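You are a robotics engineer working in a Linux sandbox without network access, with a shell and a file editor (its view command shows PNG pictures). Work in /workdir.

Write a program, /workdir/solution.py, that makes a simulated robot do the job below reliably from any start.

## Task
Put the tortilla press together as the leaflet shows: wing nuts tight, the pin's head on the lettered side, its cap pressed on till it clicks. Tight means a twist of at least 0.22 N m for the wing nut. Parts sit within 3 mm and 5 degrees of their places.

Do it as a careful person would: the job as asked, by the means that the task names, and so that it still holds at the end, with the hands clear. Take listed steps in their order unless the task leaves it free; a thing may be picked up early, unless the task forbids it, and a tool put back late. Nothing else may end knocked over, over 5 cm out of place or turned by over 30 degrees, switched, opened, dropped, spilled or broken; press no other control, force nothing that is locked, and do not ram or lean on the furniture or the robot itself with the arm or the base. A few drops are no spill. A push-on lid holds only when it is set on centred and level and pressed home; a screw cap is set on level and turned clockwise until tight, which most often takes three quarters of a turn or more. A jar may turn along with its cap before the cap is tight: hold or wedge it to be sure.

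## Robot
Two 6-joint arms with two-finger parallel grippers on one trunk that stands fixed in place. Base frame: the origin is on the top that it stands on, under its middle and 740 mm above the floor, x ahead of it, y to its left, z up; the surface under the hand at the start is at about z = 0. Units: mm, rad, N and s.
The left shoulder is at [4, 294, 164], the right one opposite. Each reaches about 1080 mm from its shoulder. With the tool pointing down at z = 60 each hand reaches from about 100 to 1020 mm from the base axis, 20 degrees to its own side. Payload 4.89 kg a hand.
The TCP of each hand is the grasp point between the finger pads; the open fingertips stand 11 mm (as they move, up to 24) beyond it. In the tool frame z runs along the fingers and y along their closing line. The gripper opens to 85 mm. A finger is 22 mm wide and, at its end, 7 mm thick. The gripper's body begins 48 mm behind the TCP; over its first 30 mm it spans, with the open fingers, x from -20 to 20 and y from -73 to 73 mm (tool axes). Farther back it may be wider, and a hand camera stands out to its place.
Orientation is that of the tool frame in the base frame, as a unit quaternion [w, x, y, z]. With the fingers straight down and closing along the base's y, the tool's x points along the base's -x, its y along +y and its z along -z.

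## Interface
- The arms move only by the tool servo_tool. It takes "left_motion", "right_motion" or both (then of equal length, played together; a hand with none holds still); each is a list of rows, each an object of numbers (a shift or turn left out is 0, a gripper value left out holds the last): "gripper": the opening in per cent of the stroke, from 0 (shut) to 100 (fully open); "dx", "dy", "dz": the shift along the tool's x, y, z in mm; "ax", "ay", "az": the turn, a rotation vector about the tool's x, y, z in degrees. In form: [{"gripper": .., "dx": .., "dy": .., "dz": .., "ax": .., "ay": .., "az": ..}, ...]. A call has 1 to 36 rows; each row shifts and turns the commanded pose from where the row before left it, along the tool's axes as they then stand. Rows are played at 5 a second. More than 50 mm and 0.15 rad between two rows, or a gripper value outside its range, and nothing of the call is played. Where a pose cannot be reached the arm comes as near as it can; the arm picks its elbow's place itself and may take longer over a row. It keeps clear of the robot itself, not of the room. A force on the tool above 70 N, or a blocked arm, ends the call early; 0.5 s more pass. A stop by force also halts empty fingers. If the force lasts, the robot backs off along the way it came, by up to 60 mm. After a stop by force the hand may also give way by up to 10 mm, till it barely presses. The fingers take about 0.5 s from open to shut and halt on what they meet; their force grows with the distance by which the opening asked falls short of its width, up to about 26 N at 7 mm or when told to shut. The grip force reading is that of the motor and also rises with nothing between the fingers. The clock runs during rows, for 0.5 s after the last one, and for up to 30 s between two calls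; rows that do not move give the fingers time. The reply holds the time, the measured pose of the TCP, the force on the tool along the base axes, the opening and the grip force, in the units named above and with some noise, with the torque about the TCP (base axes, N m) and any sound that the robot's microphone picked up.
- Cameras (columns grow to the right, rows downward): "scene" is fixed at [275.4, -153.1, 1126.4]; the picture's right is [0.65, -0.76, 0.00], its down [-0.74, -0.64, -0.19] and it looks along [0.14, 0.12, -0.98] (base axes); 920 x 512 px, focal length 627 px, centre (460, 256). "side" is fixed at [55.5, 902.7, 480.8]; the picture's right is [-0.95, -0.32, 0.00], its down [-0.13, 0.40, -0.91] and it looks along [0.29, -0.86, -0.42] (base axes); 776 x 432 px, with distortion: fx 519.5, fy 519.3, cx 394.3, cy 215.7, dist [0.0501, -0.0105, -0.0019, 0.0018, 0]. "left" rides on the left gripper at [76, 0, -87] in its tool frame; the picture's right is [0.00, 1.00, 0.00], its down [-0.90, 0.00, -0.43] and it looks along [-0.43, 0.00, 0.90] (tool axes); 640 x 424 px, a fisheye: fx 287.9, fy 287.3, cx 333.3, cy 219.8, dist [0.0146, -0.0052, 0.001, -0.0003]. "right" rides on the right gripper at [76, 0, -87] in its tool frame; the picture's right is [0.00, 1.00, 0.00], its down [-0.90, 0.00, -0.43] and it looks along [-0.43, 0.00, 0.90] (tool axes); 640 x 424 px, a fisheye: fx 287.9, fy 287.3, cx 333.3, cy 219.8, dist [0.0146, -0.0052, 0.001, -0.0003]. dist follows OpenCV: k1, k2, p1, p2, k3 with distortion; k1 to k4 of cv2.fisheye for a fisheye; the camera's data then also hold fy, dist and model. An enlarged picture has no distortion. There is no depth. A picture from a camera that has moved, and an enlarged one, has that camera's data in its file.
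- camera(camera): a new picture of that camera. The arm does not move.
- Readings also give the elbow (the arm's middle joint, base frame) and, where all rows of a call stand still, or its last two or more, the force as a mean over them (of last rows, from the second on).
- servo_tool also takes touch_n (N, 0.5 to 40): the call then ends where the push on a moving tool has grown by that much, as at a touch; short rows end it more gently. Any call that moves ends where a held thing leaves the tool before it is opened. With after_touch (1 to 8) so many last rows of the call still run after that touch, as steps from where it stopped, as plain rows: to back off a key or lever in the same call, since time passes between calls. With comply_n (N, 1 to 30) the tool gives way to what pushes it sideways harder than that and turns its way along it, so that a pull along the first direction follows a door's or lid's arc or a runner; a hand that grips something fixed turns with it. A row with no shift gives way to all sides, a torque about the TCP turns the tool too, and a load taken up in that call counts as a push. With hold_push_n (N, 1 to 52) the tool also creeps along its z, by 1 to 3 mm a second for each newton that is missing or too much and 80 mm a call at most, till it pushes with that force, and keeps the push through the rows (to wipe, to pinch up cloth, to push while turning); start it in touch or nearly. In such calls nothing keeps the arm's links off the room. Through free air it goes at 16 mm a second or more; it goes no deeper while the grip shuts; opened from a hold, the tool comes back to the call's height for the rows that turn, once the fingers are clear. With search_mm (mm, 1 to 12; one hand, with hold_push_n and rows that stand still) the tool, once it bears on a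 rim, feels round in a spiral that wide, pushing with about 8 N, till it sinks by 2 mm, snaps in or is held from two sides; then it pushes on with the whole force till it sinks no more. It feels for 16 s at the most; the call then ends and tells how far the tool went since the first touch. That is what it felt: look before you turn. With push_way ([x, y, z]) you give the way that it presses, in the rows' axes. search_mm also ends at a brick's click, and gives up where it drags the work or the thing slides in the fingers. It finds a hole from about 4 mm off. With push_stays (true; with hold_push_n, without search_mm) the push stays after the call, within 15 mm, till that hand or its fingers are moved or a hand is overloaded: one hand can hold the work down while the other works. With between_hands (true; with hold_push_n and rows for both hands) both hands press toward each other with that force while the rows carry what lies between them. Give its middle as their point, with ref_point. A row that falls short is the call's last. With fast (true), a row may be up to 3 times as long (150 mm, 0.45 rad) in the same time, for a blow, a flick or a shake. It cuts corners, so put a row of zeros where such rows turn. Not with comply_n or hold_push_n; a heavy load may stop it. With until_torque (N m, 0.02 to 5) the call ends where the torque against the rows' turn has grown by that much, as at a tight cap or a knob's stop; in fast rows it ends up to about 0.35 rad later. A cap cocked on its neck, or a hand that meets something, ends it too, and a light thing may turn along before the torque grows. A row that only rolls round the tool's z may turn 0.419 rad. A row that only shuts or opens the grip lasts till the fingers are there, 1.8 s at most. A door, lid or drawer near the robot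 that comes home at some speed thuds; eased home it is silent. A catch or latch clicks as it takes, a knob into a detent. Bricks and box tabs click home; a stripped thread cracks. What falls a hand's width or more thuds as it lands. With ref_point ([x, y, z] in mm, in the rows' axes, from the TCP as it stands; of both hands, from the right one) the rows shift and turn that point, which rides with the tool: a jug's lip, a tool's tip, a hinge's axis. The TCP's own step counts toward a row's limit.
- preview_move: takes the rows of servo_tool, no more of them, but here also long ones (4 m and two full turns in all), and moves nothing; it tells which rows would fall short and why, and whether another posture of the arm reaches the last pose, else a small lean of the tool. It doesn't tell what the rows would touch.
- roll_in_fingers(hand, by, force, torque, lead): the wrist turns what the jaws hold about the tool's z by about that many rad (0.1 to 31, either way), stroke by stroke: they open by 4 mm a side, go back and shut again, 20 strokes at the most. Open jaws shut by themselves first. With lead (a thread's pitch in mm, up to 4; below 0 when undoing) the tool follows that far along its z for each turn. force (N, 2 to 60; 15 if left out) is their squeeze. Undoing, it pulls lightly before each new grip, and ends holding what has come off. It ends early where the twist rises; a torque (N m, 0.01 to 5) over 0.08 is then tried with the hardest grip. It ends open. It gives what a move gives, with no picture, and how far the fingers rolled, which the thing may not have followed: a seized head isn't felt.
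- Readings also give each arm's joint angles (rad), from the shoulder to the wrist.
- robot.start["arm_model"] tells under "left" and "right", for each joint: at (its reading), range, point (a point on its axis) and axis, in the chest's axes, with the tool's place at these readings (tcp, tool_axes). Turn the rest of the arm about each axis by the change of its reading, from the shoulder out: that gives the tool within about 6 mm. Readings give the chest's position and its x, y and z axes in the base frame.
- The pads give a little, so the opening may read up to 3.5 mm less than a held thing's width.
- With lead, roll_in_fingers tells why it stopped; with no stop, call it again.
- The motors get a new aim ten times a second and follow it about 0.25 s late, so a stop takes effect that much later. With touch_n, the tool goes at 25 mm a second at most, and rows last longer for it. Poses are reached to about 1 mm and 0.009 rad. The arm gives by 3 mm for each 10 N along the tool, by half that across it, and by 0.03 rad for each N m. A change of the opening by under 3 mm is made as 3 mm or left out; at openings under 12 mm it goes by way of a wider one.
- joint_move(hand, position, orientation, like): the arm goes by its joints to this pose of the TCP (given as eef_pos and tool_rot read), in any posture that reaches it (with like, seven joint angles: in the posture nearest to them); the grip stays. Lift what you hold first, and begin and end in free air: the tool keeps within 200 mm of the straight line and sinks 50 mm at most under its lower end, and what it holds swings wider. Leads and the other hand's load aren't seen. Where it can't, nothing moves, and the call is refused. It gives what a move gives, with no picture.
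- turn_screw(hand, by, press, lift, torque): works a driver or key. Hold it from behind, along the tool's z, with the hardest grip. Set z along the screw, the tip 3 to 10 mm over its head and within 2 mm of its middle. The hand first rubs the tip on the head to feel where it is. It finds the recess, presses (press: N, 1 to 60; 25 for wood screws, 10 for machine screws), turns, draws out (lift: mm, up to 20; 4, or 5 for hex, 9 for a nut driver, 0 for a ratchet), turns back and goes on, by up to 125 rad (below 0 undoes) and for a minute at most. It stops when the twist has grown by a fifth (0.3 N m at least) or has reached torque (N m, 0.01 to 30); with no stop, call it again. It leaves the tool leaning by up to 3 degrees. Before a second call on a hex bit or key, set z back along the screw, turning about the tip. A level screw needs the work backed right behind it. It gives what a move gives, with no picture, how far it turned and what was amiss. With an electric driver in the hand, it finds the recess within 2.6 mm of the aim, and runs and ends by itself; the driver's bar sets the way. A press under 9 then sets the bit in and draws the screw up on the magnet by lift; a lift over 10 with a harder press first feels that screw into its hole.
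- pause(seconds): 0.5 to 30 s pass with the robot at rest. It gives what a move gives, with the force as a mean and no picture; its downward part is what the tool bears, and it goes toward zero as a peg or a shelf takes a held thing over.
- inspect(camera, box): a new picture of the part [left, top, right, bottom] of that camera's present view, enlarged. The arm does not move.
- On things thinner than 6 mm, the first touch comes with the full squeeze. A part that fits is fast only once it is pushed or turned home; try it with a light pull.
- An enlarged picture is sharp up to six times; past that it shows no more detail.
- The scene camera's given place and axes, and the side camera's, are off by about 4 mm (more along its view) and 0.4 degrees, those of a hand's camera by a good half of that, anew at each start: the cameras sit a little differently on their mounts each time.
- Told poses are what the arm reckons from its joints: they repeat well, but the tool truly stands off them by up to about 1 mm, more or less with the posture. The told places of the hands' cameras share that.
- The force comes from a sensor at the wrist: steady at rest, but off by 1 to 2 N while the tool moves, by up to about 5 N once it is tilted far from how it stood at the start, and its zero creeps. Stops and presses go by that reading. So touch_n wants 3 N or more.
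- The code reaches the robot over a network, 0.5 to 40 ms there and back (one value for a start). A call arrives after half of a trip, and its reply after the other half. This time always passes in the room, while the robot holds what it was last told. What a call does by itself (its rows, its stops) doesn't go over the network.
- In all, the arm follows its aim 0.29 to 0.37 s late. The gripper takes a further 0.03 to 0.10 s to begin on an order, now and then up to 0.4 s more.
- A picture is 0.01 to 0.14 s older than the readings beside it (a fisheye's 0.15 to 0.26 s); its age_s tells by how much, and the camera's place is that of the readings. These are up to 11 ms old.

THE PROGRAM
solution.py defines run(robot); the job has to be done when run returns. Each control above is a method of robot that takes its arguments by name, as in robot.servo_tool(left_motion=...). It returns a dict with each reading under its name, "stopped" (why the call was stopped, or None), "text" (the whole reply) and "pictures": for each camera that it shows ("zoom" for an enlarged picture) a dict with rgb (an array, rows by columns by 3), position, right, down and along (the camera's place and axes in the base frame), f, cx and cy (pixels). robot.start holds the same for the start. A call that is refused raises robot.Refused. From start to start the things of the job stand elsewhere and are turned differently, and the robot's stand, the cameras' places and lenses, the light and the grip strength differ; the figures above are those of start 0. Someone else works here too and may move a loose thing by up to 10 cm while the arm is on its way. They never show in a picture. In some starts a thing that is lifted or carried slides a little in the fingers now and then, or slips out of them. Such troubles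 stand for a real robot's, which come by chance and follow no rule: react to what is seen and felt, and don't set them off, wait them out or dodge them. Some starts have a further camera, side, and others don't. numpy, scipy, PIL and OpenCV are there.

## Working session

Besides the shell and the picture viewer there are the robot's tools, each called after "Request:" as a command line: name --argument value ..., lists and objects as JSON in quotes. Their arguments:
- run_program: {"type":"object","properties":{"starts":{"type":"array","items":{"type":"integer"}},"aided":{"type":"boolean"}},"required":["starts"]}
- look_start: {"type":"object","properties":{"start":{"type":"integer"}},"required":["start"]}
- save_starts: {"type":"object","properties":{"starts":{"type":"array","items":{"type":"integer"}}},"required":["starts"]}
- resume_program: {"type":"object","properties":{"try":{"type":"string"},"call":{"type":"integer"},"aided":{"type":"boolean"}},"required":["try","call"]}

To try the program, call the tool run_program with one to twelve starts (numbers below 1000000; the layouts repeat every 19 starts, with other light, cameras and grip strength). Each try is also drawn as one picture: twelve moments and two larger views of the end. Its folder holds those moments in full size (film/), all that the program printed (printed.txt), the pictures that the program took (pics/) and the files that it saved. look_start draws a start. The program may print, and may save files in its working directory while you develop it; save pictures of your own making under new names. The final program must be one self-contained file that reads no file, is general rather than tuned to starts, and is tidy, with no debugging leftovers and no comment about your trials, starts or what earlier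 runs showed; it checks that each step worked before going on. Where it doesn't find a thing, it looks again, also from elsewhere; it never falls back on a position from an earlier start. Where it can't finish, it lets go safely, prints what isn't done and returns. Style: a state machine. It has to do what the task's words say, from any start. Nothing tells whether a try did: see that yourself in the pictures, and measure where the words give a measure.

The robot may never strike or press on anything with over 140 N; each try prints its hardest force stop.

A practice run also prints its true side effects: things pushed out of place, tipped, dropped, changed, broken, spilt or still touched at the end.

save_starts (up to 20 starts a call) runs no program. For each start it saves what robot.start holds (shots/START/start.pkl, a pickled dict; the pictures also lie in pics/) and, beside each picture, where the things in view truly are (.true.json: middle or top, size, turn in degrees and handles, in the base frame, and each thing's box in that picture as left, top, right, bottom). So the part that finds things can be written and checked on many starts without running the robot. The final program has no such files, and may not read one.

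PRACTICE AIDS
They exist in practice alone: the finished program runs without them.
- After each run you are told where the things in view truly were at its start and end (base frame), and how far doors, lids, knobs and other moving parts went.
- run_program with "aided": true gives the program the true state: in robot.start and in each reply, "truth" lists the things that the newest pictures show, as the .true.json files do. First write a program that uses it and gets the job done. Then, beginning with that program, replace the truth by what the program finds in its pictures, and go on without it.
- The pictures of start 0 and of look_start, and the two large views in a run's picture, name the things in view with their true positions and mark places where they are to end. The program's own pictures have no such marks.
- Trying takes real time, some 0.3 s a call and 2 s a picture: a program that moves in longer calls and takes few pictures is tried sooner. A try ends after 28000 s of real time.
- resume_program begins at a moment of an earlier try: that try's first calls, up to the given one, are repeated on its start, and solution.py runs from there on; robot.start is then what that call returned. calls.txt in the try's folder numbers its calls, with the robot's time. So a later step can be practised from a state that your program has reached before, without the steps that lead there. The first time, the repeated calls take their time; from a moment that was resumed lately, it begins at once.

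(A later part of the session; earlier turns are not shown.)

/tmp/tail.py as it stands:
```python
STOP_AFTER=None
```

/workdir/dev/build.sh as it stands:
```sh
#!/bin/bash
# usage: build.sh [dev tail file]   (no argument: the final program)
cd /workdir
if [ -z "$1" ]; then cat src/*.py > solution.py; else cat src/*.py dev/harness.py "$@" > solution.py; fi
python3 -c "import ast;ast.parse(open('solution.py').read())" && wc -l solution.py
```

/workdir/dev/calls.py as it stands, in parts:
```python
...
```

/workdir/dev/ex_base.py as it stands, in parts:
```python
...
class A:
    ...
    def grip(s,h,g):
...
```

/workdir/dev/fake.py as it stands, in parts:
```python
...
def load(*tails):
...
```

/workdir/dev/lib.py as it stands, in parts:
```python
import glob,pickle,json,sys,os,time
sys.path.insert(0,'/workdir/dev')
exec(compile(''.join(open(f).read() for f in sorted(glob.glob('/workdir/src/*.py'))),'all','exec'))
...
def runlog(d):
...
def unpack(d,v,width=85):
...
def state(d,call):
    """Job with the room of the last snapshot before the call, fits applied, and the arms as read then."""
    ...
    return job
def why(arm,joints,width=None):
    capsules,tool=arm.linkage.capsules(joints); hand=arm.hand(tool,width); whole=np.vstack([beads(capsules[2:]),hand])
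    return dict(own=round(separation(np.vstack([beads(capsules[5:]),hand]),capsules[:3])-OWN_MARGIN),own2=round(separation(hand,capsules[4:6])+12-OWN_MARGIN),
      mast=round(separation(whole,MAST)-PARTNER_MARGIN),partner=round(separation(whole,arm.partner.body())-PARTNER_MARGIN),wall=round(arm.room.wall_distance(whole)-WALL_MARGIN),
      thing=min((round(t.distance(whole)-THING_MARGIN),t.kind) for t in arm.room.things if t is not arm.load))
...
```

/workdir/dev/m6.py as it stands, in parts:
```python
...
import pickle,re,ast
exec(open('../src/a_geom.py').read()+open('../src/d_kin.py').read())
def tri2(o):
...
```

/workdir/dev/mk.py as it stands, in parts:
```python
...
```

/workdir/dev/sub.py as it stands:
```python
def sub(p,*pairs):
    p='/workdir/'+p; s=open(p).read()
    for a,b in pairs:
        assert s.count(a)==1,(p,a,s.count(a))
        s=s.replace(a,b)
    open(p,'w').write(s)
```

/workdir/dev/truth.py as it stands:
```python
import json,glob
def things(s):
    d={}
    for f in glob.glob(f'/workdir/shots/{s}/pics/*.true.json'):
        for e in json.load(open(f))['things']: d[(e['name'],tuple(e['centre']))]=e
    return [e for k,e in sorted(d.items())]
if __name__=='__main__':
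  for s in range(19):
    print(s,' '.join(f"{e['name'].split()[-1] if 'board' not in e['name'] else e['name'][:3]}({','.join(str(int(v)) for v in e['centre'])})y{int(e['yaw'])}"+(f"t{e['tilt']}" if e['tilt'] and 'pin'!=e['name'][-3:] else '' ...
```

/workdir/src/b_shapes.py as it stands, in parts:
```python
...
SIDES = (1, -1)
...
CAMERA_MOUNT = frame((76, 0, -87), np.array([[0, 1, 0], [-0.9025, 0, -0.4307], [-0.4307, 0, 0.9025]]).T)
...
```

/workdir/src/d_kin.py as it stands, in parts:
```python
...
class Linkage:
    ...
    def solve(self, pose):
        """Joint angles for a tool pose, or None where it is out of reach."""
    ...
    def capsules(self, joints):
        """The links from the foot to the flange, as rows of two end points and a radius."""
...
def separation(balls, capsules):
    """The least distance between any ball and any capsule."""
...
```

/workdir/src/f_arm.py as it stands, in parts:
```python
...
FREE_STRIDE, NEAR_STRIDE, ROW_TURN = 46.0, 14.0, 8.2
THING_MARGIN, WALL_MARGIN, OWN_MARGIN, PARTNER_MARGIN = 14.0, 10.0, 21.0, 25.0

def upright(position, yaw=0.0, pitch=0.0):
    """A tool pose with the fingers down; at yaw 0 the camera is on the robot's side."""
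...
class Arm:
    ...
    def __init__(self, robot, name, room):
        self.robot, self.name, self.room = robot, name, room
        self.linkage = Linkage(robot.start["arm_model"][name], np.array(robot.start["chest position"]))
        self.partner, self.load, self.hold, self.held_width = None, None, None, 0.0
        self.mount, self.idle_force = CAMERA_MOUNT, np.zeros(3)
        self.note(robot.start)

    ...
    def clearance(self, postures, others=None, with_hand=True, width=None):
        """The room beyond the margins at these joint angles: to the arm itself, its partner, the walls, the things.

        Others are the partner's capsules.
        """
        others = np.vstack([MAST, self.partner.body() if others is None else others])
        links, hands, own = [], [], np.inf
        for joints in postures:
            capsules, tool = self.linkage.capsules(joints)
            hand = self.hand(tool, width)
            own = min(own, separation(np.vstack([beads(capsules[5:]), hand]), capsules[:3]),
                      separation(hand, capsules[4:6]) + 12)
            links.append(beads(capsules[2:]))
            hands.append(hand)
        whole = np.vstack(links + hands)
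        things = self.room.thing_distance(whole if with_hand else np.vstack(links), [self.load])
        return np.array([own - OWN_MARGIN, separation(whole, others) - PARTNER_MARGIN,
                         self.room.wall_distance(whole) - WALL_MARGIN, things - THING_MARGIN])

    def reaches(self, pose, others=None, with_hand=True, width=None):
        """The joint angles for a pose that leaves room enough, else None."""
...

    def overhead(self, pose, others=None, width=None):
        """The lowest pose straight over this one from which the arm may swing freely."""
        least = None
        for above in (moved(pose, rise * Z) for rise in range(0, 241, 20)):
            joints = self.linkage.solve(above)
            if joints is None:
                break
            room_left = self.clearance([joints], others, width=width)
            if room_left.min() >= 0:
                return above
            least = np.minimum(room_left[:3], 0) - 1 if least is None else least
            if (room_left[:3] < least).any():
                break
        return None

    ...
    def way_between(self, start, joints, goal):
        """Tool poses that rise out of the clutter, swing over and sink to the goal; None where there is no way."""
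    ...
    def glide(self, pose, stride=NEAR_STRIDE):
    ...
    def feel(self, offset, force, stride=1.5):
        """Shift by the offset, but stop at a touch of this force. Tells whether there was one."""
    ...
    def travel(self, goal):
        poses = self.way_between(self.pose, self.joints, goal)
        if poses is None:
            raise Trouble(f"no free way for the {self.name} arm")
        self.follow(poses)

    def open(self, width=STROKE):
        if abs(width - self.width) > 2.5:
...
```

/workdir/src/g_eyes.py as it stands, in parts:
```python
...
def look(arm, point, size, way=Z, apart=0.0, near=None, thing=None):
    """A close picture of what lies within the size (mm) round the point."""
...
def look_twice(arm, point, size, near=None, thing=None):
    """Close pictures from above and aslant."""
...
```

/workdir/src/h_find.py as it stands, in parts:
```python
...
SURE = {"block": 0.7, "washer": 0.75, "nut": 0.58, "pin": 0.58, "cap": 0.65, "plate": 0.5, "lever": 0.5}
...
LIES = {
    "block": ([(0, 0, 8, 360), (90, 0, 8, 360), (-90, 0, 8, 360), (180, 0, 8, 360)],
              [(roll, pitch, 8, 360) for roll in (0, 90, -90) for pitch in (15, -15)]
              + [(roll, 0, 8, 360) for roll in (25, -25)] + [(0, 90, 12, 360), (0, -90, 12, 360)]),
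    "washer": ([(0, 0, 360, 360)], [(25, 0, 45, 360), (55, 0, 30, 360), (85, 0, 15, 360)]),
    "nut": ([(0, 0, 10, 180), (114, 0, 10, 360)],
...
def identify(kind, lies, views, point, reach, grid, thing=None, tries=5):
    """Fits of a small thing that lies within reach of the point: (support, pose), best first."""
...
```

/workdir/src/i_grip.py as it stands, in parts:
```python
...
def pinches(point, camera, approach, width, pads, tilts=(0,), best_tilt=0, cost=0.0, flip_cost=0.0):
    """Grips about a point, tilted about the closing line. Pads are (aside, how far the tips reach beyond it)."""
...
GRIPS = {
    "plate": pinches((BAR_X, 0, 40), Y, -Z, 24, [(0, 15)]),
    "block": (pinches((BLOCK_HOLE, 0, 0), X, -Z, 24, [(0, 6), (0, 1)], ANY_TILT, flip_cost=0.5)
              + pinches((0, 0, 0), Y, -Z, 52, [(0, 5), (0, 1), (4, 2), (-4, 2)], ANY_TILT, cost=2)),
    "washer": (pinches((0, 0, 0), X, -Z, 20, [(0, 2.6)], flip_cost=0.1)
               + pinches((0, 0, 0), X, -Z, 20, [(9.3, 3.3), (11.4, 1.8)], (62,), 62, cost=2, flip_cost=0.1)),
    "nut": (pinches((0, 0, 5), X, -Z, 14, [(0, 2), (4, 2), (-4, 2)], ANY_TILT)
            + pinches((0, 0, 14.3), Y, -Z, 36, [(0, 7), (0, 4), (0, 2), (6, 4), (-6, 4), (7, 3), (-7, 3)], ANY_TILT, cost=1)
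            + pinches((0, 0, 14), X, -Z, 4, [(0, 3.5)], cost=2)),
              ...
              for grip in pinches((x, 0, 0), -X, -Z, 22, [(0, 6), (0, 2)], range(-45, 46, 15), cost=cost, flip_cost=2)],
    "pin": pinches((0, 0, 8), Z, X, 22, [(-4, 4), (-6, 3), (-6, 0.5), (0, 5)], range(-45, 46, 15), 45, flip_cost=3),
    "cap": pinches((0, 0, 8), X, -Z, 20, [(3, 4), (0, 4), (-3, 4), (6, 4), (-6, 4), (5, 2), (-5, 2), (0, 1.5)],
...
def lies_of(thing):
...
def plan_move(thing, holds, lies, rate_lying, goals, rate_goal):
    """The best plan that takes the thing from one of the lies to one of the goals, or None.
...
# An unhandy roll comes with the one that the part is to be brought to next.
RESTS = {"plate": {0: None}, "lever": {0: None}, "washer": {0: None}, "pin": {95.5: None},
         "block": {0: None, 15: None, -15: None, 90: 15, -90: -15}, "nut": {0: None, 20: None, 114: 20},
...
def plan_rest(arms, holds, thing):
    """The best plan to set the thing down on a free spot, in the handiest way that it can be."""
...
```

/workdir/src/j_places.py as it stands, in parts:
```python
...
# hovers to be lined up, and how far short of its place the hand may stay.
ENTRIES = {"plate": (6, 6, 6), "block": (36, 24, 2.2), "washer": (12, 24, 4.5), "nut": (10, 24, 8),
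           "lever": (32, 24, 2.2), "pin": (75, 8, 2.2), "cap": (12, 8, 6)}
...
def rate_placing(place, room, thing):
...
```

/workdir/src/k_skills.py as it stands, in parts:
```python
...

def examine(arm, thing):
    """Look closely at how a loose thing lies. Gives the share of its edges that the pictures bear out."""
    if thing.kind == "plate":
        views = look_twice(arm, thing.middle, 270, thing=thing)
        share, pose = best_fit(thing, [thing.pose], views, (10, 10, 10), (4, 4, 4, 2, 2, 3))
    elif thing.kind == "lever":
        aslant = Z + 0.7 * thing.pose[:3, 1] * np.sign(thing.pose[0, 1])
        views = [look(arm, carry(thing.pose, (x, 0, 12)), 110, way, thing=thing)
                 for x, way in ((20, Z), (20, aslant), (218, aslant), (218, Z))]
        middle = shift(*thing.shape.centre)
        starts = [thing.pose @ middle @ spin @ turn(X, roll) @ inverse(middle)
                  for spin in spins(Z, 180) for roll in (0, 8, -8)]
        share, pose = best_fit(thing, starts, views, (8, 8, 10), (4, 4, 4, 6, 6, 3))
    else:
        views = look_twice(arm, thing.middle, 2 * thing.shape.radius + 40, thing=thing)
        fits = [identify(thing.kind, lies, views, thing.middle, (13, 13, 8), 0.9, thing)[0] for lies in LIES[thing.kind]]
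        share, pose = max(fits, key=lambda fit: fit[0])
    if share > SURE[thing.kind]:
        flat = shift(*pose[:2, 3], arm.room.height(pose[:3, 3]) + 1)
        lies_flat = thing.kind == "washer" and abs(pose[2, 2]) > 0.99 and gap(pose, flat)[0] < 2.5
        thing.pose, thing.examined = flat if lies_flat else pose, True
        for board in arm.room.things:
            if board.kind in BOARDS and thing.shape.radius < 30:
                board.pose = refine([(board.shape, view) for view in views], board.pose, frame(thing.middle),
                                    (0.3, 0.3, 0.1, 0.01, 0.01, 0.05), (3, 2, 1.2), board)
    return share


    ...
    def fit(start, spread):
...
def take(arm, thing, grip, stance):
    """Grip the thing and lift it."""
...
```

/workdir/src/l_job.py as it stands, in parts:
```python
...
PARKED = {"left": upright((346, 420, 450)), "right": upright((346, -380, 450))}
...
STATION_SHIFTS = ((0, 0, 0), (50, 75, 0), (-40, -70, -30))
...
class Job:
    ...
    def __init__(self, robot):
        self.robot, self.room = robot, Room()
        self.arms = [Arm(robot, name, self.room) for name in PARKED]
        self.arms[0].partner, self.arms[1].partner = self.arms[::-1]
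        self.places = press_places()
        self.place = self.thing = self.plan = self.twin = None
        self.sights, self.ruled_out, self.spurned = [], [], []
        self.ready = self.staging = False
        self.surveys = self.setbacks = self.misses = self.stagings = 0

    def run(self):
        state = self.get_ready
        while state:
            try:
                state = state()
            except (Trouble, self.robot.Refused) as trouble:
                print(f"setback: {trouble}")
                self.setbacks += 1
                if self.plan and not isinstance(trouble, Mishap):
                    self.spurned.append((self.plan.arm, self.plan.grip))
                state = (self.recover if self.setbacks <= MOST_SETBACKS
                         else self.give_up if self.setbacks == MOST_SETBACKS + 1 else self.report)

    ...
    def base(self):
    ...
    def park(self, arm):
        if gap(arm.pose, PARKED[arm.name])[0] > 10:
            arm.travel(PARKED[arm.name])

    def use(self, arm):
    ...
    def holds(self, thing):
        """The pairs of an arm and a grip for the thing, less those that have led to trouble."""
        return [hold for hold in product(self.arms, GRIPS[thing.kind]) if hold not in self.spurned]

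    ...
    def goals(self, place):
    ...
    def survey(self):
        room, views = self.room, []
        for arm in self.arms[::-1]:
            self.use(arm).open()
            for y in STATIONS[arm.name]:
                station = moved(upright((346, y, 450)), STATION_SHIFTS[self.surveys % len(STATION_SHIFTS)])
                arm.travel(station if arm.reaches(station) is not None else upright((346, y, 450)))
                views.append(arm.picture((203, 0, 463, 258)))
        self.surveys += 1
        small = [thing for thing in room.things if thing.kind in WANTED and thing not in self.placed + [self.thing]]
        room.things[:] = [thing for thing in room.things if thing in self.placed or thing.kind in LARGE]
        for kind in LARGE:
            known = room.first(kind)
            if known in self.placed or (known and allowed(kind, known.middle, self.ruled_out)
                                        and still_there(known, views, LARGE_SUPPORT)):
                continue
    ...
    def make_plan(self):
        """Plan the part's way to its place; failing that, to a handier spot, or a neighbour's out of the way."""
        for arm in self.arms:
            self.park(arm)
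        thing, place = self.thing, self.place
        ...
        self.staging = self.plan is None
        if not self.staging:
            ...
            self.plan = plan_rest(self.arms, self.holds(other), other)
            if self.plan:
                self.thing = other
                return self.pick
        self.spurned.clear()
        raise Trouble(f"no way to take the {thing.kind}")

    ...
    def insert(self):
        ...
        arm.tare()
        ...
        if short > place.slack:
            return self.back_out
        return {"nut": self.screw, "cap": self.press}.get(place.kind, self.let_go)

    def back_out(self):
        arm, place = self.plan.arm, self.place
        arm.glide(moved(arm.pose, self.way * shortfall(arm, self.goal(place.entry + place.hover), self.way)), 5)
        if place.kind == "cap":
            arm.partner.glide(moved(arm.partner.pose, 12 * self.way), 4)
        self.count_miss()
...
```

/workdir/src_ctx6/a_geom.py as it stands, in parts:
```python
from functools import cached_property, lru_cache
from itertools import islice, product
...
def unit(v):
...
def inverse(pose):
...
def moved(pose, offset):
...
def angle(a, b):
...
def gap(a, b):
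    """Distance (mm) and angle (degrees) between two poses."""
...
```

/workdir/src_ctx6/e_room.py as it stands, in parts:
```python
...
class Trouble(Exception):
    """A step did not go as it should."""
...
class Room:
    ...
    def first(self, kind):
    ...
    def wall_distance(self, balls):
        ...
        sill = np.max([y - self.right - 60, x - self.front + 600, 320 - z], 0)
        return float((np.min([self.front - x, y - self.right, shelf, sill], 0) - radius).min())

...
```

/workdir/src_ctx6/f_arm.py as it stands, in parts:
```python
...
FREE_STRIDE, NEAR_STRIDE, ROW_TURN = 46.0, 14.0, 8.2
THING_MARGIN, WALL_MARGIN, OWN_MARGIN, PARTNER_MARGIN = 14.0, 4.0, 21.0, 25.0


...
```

View /workdir/my/a.png

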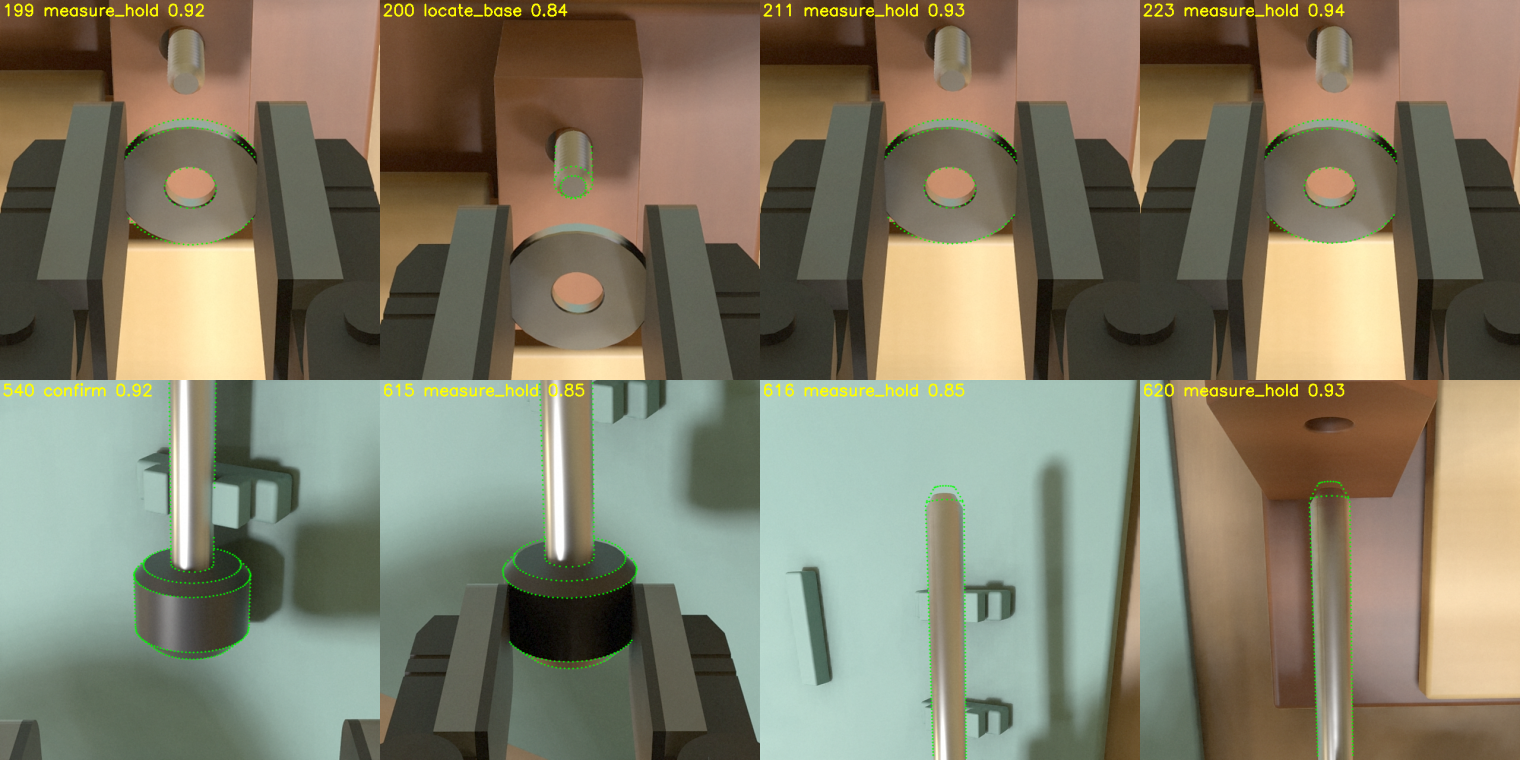

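```bash
cd /workdir && cat > /tmp/e3.py <<'EOF'
import sys; sys.path.insert(0,'/workdir/dev')
from sub import sub
sub('src/f_arm.py',('= 14.0, 10.0, 21.0, 25.0','= 14.0, 4.0, 21.0, 25.0'))
sub('src/e_room.py',('np.min([self.front - x, y - self.right, shelf, sill], 0)','np.min([self.front - 8 - x, y - self.right - 2, shelf, sill], 0)'))
sub('src/j_places.py',('"washer": (12, 24, 4.5)','"washer": (12, 24, 7)'))
sub('src/i_grip.py',('[(-4, 4), (-6, 3), (-6, 0.5), (0, 5)]','[(-4, 4), (-6, 3), (0, 5)]'),
('''(62,), 62, cost=2, flip_cost=0.1)),
''','''(62,), 62, cost=2, flip_cost=0.1)
               + pinches((0, 0, 0), X, -Z, 20, [(6, 4), (8.5, 3)], range(15, 91, 15), cost=2, flip_cost=0.1)),
'''),
('"washer": {0: None}, "pin"','"washer": {0: None, 30: None}, "pin"'))
sub('src/h_find.py',('(55, 0, 30, 360), (85, 0, 15, 360)]),','(50, 0, 30, 360), (70, 0, 20, 360), (90, 0, 8, 180)]),'))
sub('src/l_job.py',
('''                if self.plan and not isinstance(trouble, Mishap):
                    self.spurned.append((self.plan.arm, self.plan.grip))
''','''                if self.plan:
                    self.strikes[self.plan.arm, self.plan.grip] += 1 if isinstance(trouble, Mishap) else 2
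'''),
('self.sights, self.ruled_out, self.spurned = [], [], []','self.sights, self.ruled_out, self.strikes = [], [], Counter()'),
('''        """The pairs of an arm and a grip for the thing, less those that have led to trouble."""
        return [hold for hold in product(self.arms, GRIPS[thing.kind]) if hold not in self.spurned]''',
'''        """The pairs of an arm and a grip for the thing, less those that have led to a trouble or two mishaps."""
        return [hold for hold in product(self.arms, GRIPS[thing.kind]) if self.strikes[hold] < 2]'''),
('''        self.spurned.clear()
        raise Trouble(f"no way''','''        self.strikes.clear()
        raise Trouble(f"no way'''),
('''        self.spurned.clear()
        return self.choose''','''        self.strikes.clear()
        return self.choose'''),
('''        self.ruled_out, self.spurned = [], []
''','''        self.ruled_out, self.strikes = [], Counter()
'''),
('''            return self.back_out
        arm.partner.glide(moved(arm.partner.pose, 12 * self.way), 4)
        return self.let_go
''','''            return self.back_out
        arm.load = None
        arm.open(self.plan.put.opening)
        # The pin has some play along its axis: slide its head home.
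        arm.partner.feel(-4 * self.way, 3.5, 1.0)
        arm.partner.glide(moved(arm.partner.pose, 12 * self.way), 4)
        return self.let_go
'''),
('''                station = moved(upright((346, y, 450)), STATION_SHIFTS[self.surveys % len(STATION_SHIFTS)])
                arm.travel(station if arm.reaches(station) is not None else upright((346, y, 450)))
''','''                arm.travel(arm.free_near(moved(upright((346, y, 450)), STATION_SHIFTS[self.surveys % len(STATION_SHIFTS)])))
'''),
('''        if gap(arm.pose, PARKED[arm.name])[0] > 10:
            arm.travel(PARKED[arm.name])
''','''        pose = arm.free_near(PARKED[arm.name])
        if gap(arm.pose, pose)[0] > 10:
            arm.travel(pose)
'''))
sub('src/f_arm.py',('''    def overhead(self''','''    def free_near(self, pose):
        """The pose itself, or the nearest one beside it that leaves room enough."""
        offsets = [np.zeros(3)] + [far * side * axis for far in (20, 50, 90) for axis in (X, Y, Z) for side in SIDES]
        return next((near for near in (moved(pose, offset) for offset in offsets) if self.reaches(near) is not None), pose)

    def overhead(self'''))
sub('src/a_geom.py',('from functools import','from collections import Counter\nfrom functools import'))
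EOF
python3 /tmp/e3.py && cd dev && cat > t29.py <<'EOF'
from lib import *
d='032_start21'; D=runlog(d)
for e in D['log']:
    if e['what']=='fit' and e['kind']=='washer' and e['n']>209:
        views=[unpack(d,v) for v in e['views']]; t=time.time()
        share,pose=max([identify('washer',lies,views,e['before'][:3,3],(13,13,8),.9)[0] for lies in LIES['washer']],key=lambda f:f[0])
        print(e['n'],round(e['q'],2),round(share,2),pose[:3,3],round(angle(pose[:3,2],Z),1),round(time.time()-t,1))
job=state(d,213); th=job.thing; pl=job.place; print(pl.name,th.middle,th.pose[:3,2])
for a in job.arms: a.pose=PARKED[a.name]; a.joints=a.linkage.solve(a.pose)
t=time.time()
p=plan_move(th,job.holds(th),lies_of(th),rate_taking,job.goals(pl),rate_placing(pl,job.room,th)); print(p,time.time()-t)
p=plan_rest(job.arms,job.holds(th),th); print(p and (p.arm.name,p.grip.cost,p.take.cost,angle(p.take.tool[:3,2],-Z),p.put.cost,angle(p.put.tool[:3,2],-Z),p.put.part),time.time()-t)
EOF
python3 t29.py
```

```text
213 0.97 0.97 [ 330.39 -169.32   18.57] 90.4 0.4
229 0.94 0.94 [ 330.7  -169.73   18.98] 90.5 0.3
244 0.87 0.91 [ 330.48 -169.65   19.2 ] 89.7 0.3
261 0.68 0.68 [ 330.57 -170.24   18.17] 85.0 0.3
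286 0.74 0.6 [ 330.58 -171.16   18.62] 96.3 0.3
302 0.66 0.7 [305.88 -72.93  29.12] 92.9 0.4
327 0.9 0.91 [ 330.42 -169.78   18.92] 89.9 0.3
344 0.85 0.75 [ 330.59 -170.24   18.5 ] 88.3 0.3
360 0.77 0.64 [ 330.42 -170.5    19.03] 92.4 0.3
375 0.67 0.71 [ 331.48 -170.59   16.9 ] 95.0 0.3
washer on the lettered side [ 330.38 -169.33   18.58] [-0.08  1.    0.01]
None 8.289001226425171
('right', 5.7, np.float64(2.503632187083493), 14.559622066040133, np.float64(2.8037195473416943), 45.00000000000001, array([[  -0.87,   -0.  ,   -0.5 ,  470.  ],
       [  -0.  ,   -1.  ,    0.  , -250.  ],
       [  -0.5 ,    0.  ,    0.87,   15.55],
       [   0.  ,    0.  ,    0.  ,    1.  ]])) 27.293292999267578
```

```bash
cd /workdir && cat > /tmp/e4.py <<'EOF'
import sys; sys.path.insert(0,'/workdir/dev')
from sub import sub
sub('src/k_skills.py',
('''        views = look_twice(arm, thing.middle, 2 * thing.shape.radius + 40, thing=thing)
        fits = [identify(thing.kind, lies, views, thing.middle, (13, 13, 8), 0.9, thing)[0] for lies in LIES[thing.kind]]
        share, pose = max(fits, key=lambda fit: fit[0])
''','''        size = 2 * thing.shape.radius + 40
        views = look_twice(arm, thing.middle, size, thing=thing)
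        share, pose = best_lie(thing, views)
        if share < SURE[thing.kind] + 0.1:
            across = unit(np.cross(Z, views[1].pose[:3, 3] - views[0].pose[:3, 3]))
            views.append(look(arm, thing.middle, size, Z + 0.6 * across, thing=thing))
            share, pose = best_lie(thing, views)
'''),
('''def examine(arm, thing):''','''def best_lie(thing, views):
    """The best fit of a small thing in any of the ways that it may lie: (support, pose)."""
    fits = [identify(thing.kind, lies, views, thing.middle, (13, 13, 8), 0.9, thing)[0] for lies in LIES[thing.kind]]
    return max(fits, key=lambda fit: fit[0])


def examine(arm, thing):'''))
EOF
python3 /tmp/e4.py && python3 dev/mk.py 6 032_start21 4
```

```text
2471 solution.py
resume at call 209
```

```bash
cd /workdir && python3 dev/mk.py None 032_start21 4
```

```text
2471 solution.py
resume at call 209
```

Request:
resume_program --try "032_start21" --call 209

```text
start 21: the program ran to its end; ended at 1251 s after 381 calls; force stops 0; side effects: none; picture: runs/033_start21/film.png
truly, at the start (base frame, mm): press base middle [371.0, 70.0, 56.0], turned -95.0 degrees; top plate middle [429.0, 396.0, 38.0], turned -89.0 degrees; press lever middle [215.0, 462.0, 19.0], turned -114.0 degrees; lever pin middle [383.0, -309.0, 21.0], turned -86.0 degrees; bearing block middle [431.0, -132.0, 22.0], turned 91.0 degrees; washer middle [382.0, -184.0, 19.0], turned 4.0 degrees; bearing block middle [541.0, -325.0, 12.0], turned -45.0 degrees; washer middle [387.0, -244.0, 19.0], turned 4.0 degrees; pin cap middle [531.0, -263.0, 9.0], turned 71.0 degrees; wing nut middle [236.0, -69.0, 10.0], turned 102.0 degrees; wing nut middle [240.0, -357.0, 11.0], turned 6.0 degrees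; press leaflet middle [631.0, 74.0, 133.0], turned -89.0 degrees; fittings board middle [367.0, -245.0, 11.0], turned -86.0 degrees; plate board middle [389.0, 395.0, 5.0], turned -89.0 degrees
truly, at the end (base frame, mm): press base middle [370.0, 69.0, 56.0], turned -95.0 degrees; top plate middle [370.0, 60.0, 52.0], turned -96.0 degrees; press lever middle [372.0, 78.0, 92.0], turned -95.0 degrees; lever pin middle [381.0, 197.0, 91.0], turned -95.0 degrees; bearing block middle [303.0, -46.0, 36.0], turned -94.0 degrees; washer middle [302.0, -59.0, 49.0], turned -172.0 degrees; bearing block middle [415.0, -56.0, 36.0], turned -95.0 degrees; washer middle [413.0, -70.0, 49.0], turned 107.0 degrees; pin cap middle [423.0, 193.0, 91.0], turned 85.0 degrees; wing nut middle [413.0, -69.0, 60.0], turned 97.0 degrees; wing nut middle [302.0, -59.0, 60.0], turned 112.0 degrees; plate board middle [389.0, 395.0, 5.0], turned -89.0 degrees
setback: no free way for the left arm
end t 1250.9 calls 590
```

```bash
cd /workdir; grep -v "^choose\|^survey\|^recover\|    base\|^stroke\|^press\|   \[" runs/033_start21/trace.txt | cut -c1-130 | head -42;  grep -B12 -A8 "no free way" runs/033_start21/trace.txt | cut -c1-160
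```

```text
inspect call 209 t=353 cpu=1 mem=101 washer on the lettered side
   examine washer q=0.97 moved [-0.5 -2.4 -0.1 39.9  0.8  2.6] pics [211, 213] 
make_plan call 213 t=357 cpu=2 mem=171 
   plan right staging=True w20 g5.7 take 2.2/15deg/o34 put 2.8/45deg
pick call 214 t=361 cpu=25 mem=171 
   confirm washer q=0.86 moved [ 0.   0.   0.3 -0.   0.  -0. ] pics [217] 
   measure_hold washer q=0.94 moved [ 0.   0.  -0.  -0.1  1.1  0. ] pics [223] 
stage call 223 t=402 cpu=26 mem=171 
inspect call 228 t=416 cpu=26 mem=171 washer on the lettered side
   examine washer q=0.97 moved [  2.   -0.2  -4.7   0.6 -30.7   1.6] pics [231, 233] 
make_plan call 233 t=422 cpu=26 mem=173 
   plan right staging=False w20 g2.7 take 5.2/62deg/o34 put 3.4/62deg
sight_place call 234 t=426 cpu=38 mem=173 
   locate_base base q=0.84 moved [ 0.3  0.3  0.6  0.  -0.   0. ] pics [236, 238] 
pick call 238 t=444 cpu=39 mem=173 
   confirm washer q=0.95 moved [-0.2 -0.1 -0.  -0.  -0.  -0. ] pics [241] 
   measure_hold washer q=0.94 moved [ 0.6 -0.3  0.7  0.3  1.3 -0.1] pics [248] 
align call 248 t=464 cpu=39 mem=190 
   measure_hold washer q=0.94 moved [ 0.  -0.  -0.1  0.1  0.4 -0. ] pics [250] 
   locate_base base q=0.75 moved [ 0.2 -0.1  0.2 -0.  -0.   0. ] pics [236, 238, 251] 
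insert call 251 t=467 cpu=40 mem=195 
short 0.7948968034730058
let_go call 257 t=480 cpu=40 mem=195 
verify call 259 t=483 cpu=40 mem=195 
   locate_base base q=0.73 moved [-0.5  0.3 -1.8 -0.   0.   0. ] pics [262, 264] 
   best_fit washer q=0.96 moved [ 0.2  0.1 -0.1 -0.4  0.7 -0.3] pics [262, 264] 
   share 0.96
verify washer on the lettered side 0.3 0.8 [ 0.1  -0.23 -0.07]
tick_off call 264 t=490 cpu=40 mem=195 
inspect call 264 t=490 cpu=40 mem=195 wing nut on the plain side
   examine nut q=0.84 moved [ 0.5  0.3 -1.3 -2.6 -5.  -0.2] pics [266, 268] 
make_plan call 268 t=494 cpu=41 mem=212 
   plan right staging=False w36 g1.0 take 0.9/2deg/o50 put 0.8/0deg
sight_place call 269 t=499 cpu=42 mem=212 
   locate_base base q=0.86 moved [ 0.2 -0.4  1.4 -0.  -0.  -0. ] pics [271, 273] 
pick call 273 t=506 cpu=42 mem=212 
   confirm nut q=0.91 moved [-0.1 -0.1 -0.  -0.  -0.  -0. ] pics [276] 
   measure_hold nut q=0.93 moved [ 0.1  0.3 -0.  -0.6 -0.3 -0.5] pics [281] 
align call 281 t=520 cpu=42 mem=212 
   measure_hold nut q=0.92 moved [-0.   0.  -0.  -1.2 -0.3 -0. ] pics [283] 
   locate_base base q=0.86 moved [-0.  -0.   0.3  0.   0.   0.3] pics [271, 273, 284] 
insert call 284 t=524 cpu=43 mem=212 
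tick_off call 432 t=891 cpu=56 mem=213 
choose call 432 t=891 cpu=56 mem=213 
inspect call 432 t=891 cpu=56 mem=213 lever
   examine lever q=0.90 moved [ 0.7  0.2  1.1  1.   0.9 -0.2] pics [435, 437, 439, 441] 
make_plan call 441 t=905 cpu=57 mem=256 
   plan left staging=False w22 g2.5 take 5.1/43deg/o36 put 3.0/45deg
sight_place call 442 t=909 cpu=62 mem=256 
   locate_base base q=0.88 moved [ 0.3 -1.8 -0.3 -0.  -0.   0.2] pics [444, 446] 
pick call 446 t=922 cpu=62 mem=256 
   confirm lever q=0.98 moved [ 0.1 -0.1  0.  -0.1  0.1 -0.1] pics [450, 451] 
   measure_hold lever q=0.92 moved [ 0.2 -0.1  0.7 -0.  -0.2 -0. ] pics [457, 458] 
align call 458 t=946 cpu=63 mem=256 
setback: no free way for the left arm
recover call 458 t=946 cpu=63 mem=256 
   [460] row 19 (left hand): the force on the tool changed by as muc 
choose call 463 t=958 cpu=63 mem=256 
inspect call 463 t=958 cpu=63 mem=256 lever
   examine lever q=0.92 moved [-0.2 -0.4 -2.   0.5  0.7  0. ] pics [466, 468, 470, 472] 
make_plan call 472 t=974 cpu=65 mem=258 
   plan left staging=False w22 g4.5 take 3.2/43deg/o36 put 2.8/45deg
sight_place call 473 t=978 cpu=69 mem=258 
```

View /workdir/runs/033_start21/film.png

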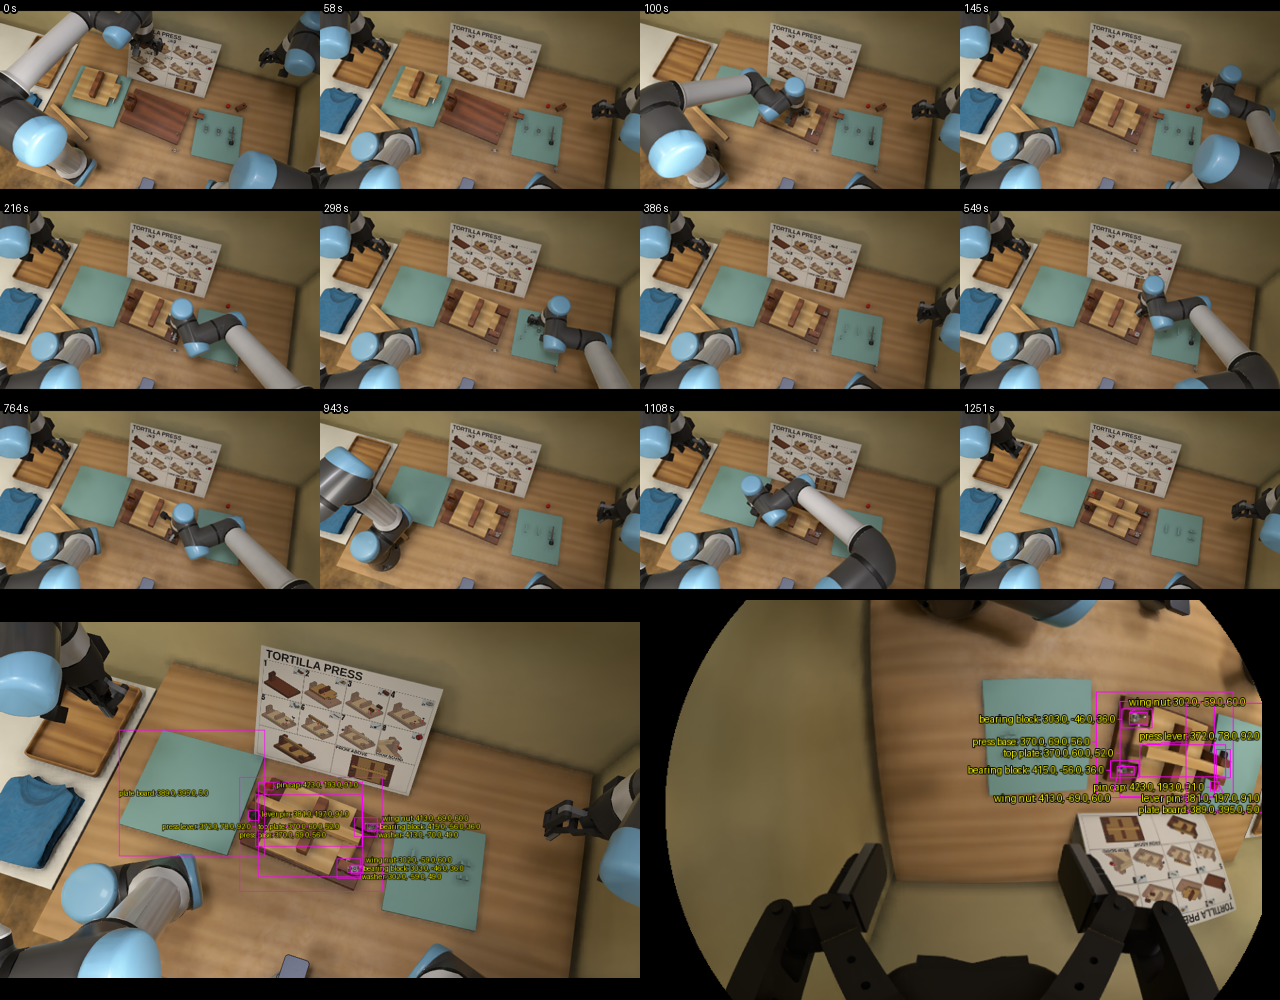

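```bash
cd /workdir && tail -22 runs/033_start21/trace.txt | cut -c1-140; cd dev; python3 calls.py 033_start21 578 584; ls ../runs/033_start21 ../runs/033_start21/film; python3 - <<'EOF'
import json,glob
f=sorted(glob.glob('/workdir/shots/0/**/*.true.json',recursive=True))[0]; print(f); d=json.load(open(f)); print(json.dumps(d)[:1500])
EOF
```

```text
insert call 570 t=1209 cpu=100 mem=258 
   [572] row 12 (right hand): the force on the tool changed by as mu 
short 1.5488841429006432
press call 573 t=1215 cpu=100 mem=258 
press [0.9  0.61] 1.648358827552388 -295.0991225566944
press [2.33 2.5 ] 1.7960891666633856 -295.478071919175
press [4.36 4.4 ] 1.9663406811811477 -295.8248124699442
press [8.33 8.52] 1.6357078155144567 -295.98531550580253
   [577]  ['heard: snap']
press [ 8.78 11.6 ] 1.0287461748163307 -296.2839220868219
   [580] row 3 (left hand): the force on the tool changed by as much 
let_go call 581 t=1227 cpu=100 mem=258 
verify call 583 t=1230 cpu=100 mem=258 
   locate_base base q=0.83 moved [-0.1  0.1 -0.3  0.   0.   0. ] pics [587, 589] 
   best_fit cap q=0.94 moved [-0.4 -0.3  1.7 -0.1  0.3  0.2] pics [587, 589] 
   share 0.94
verify pin cap 1.8 0.3 [-0.29  0.46  1.68]
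tick_off call 589 t=1244 cpu=101 mem=258 
choose call 589 t=1244 cpu=101 mem=258 
finish call 589 t=1244 cpu=101 mem=258 
report call 590 t=1251 cpu=101 mem=258 
end t 1250.9 calls 590
578 l 4 cmd [-2.54  0.25 -0.  ] got [-0.7  0.2  0.1] at [316.6, 203.9, 111.0] -5 F [-2.9, 0.2, -0.8] 0.0 []  
578 r 4 cmd [ 1.92 -0.19  0.  ] got [-0.3  0.2 -0.1] at [442.0, 190.6, 104.1] -6 F [5.2, 0.5, -0.7] 19.6 []  
579 r 2 cmd [0. 0. 0.] got [-0.3  0.1  0. ] at [441.7, 190.7, 104.1] -6 F [1.9, 1.3, 0.2] 28.7 [] [34.11764705882353] 
580 l 5 cmd [ 3.98 -0.39  0.  ] got [ 0.   0.  -0.1] at [317.0, 203.7, 111.0] -5 F [-0.2, 0.0, -1.3] 0.0 ['touch_']  STOP
581 l 6 cmd [-11.94   1.16  -0.01] got [-11.9   0.9   0. ] at [305.1, 204.6, 111.0] -5 F [1.5, 0.0, -1.4] 0.0 []  
582 r 2 cmd [0. 0. 0.] got [ 0.   0.  -0.1] at [441.6, 190.8, 104.1] -6 F [1.9, 1.2, 0.2] 34.6 [] [40.82352941176471] 
583 r 8 cmd [ 0.    0.01 45.  ] got [ 0.4  0.2 44.7] at [442.0, 191.0, 148.8] -6 F [1.8, 1.0, 0.4] 34.6 []  
584 l 14 cmd [ 40.9 215.5 339. ] got [ 41.3 215.9 338.8] at [346.4, 420.4, 449.8] 0 F [0.0, -0.6, -1.4] 0.0 []  
../runs/033_start21:
calls.txt
film
film.png
log.pkl
pics
printed.txt
solution.py
trace.txt

../runs/033_start21/film:
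00_0s.png
01_58s.png
02_100s.png
03_145s.png
04_216s.png
05_298s.png
06_386s.png
07_549s.png
08_764s.png
09_943s.png
10_1108s.png
11_1251s.png
/workdir/shots/0/pics/000_left.true.json
{"time_s": 0.0, "things": [{"name": "press base", "centre": [386.0, 58.0, 56.0], "size": [300.0, 190.0, 112.0], "yaw": -91.0, "tilt": 0, "foot_top_z": [0.0, 112.0], "box": [178, -51, 536, 110]}, {"name": "top plate", "centre": [398.0, 358.0, 38.0], "size": [219.0, 180.0, 56.0], "yaw": -93.0, "tilt": 0, "foot_top_z": [10.0, 66.0], "box": [461, -40, 642, 145]}, {"name": "press lever", "centre": [248.0, 334.0, 22.0], "size": [262.0, 22.0, 24.0], "yaw": -89.0, "tilt": 0, "foot_top_z": [10.0, 34.0], "box": [444, -89, 615, 6]}, {"name": "lever pin", "centre": [379.0, -308.0, 21.0], "size": [22.0, 22.0, 91.0], "yaw": -86.0, "tilt": 90, "foot_top_z": [10.0, 32.0], "box": [57, 8, 114, 93]}, {"name": "bearing block", "centre": [246.0, -227.0, 22.0], "size": [52.0, 24.0, 24.0], "yaw": 107.0, "tilt": 0, "foot_top_z": [10.0, 34.0], "box": [94, -76, 165, -16]}, {"name": "washer", "centre": [380.0, -182.0, 19.0], "size": [20.0, 20.0, 2.0], "yaw": 4.0, "tilt": 0, "foot_top_z": [18.0, 20.0], "box": [142, 19, 160, 39]}, {"name": "bearing block", "centre": [479.0, -267.0, 22.0], "size": [52.0, 24.0, 24.0], "yaw": 74.0, "tilt": 0, "foot_top_z": [10.0, 34.0], "box": [87, 92, 130, 130]}, {"name": "washer", "centre": [384.0, -242.0, 19.0], "size": [20.0, 20.0, 2.0], "yaw": 4.0, "tilt": 0, "foot_top_z": [18.0, 20.0], "box": [109, 32, 126, 52]}, {"name": "pin cap", "centre": [374.0, -402.0, 9.0], "size": [20.0, 20.0, 17.0], "yaw": -112.0, "tilt": 0, "foot_top_z": [0.0, 17.0], "box": [47, 53, 66, 76]}
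```

```bash
cd /workdir && cat > /tmp/e5.py <<'EOF'
import sys; sys.path.insert(0,'/workdir/dev')
from sub import sub
sub('src/f_arm.py',
('THING_MARGIN, WALL_MARGIN, OWN_MARGIN, PARTNER_MARGIN = 14.0, 4.0, 21.0, 25.0\n',
 '# The room that a moving arm keeps to itself, its partner, the walls and the things; and what it may give up of that.\nMARGINS, CONCESSION = np.array([21.0, 25.0, 4.0, 14.0]), np.array([3.0, 8.0, 2.0, 6.0])\n'),
('''        """The room beyond the margins at these joint angles: to the arm itself, its partner, the walls, the things.

        Others are the partner's capsules.
        """''','''        """The room beyond each of the margins at these joint angles. Others are the partner's capsules."""'''),
('''        return np.array([own - OWN_MARGIN, separation(whole, others) - PARTNER_MARGIN,
                         self.room.wall_distance(whole) - WALL_MARGIN, things - THING_MARGIN])
''','''        return np.array([own, separation(whole, others), self.room.wall_distance(whole), things]) - self.margins
'''),
('self.mount, self.idle_force = CAMERA_MOUNT, np.zeros(3)','self.mount, self.idle_force, self.margins = CAMERA_MOUNT, np.zeros(3), MARGINS'),
('''        poses = self.way_between(self.pose, self.joints, goal)
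        if poses is None:
            raise''','''        poses = self.way_between(self.pose, self.joints, goal)
        if poses is None:
            self.margins = MARGINS - CONCESSION
            poses, self.margins = self.way_between(self.pose, self.joints, goal), MARGINS
        if poses is None:
            raise'''))
sub('dev/lib.py',("def why(arm,joints,width=None):","OWN_MARGIN,PARTNER_MARGIN,WALL_MARGIN,THING_MARGIN=MARGINS\ndef why(arm,joints,width=None):"))
EOF
python3 /tmp/e5.py && cd dev && cat > t30.py <<'EOF'
from lib import *
job=state('033_start21',458); th=job.room.first('lever'); pl=job.place; arm=job.arms[0]
arm.load,arm.hold=th,inverse(arm.pose)@th.pose
print(arm.pose[:3,3],[ (r,arm.clearance([arm.linkage.solve(moved(arm.pose,r*Z))])) for r in range(0,100,20)])
for tw in pl.twins:
    goal=moved(job.base.pose@pl.pose@tw@inverse(arm.hold),56*Z)
    if arm.linkage.solve(goal) is None: continue
    for m in (MARGINS,MARGINS-CONCESSION):
        arm.margins=m; print(arm.overhead(arm.pose) is not None,arm.overhead(goal) is not None,arm.way_between(arm.pose,arm.joints,goal) is not None)
EOF
python3 t30.py; cd ..; python3 dev/mk.py
```

```text
[238.3 527.6  81.4] [(0, array([ -0.93, 261.91, 259.86,  16.72])), (20, array([-20.87, 249.41, 265.78,  36.72])), (40, array([-40.78, 233.41, 270.96,  54.98])), (60, array([-60.6 , 219.58, 275.43,  58.96])), (80, array([-80.13, 207.78, 279.25,  57.33]))]
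False True False
True True True
False True False
True True True
2470 solution.py
```

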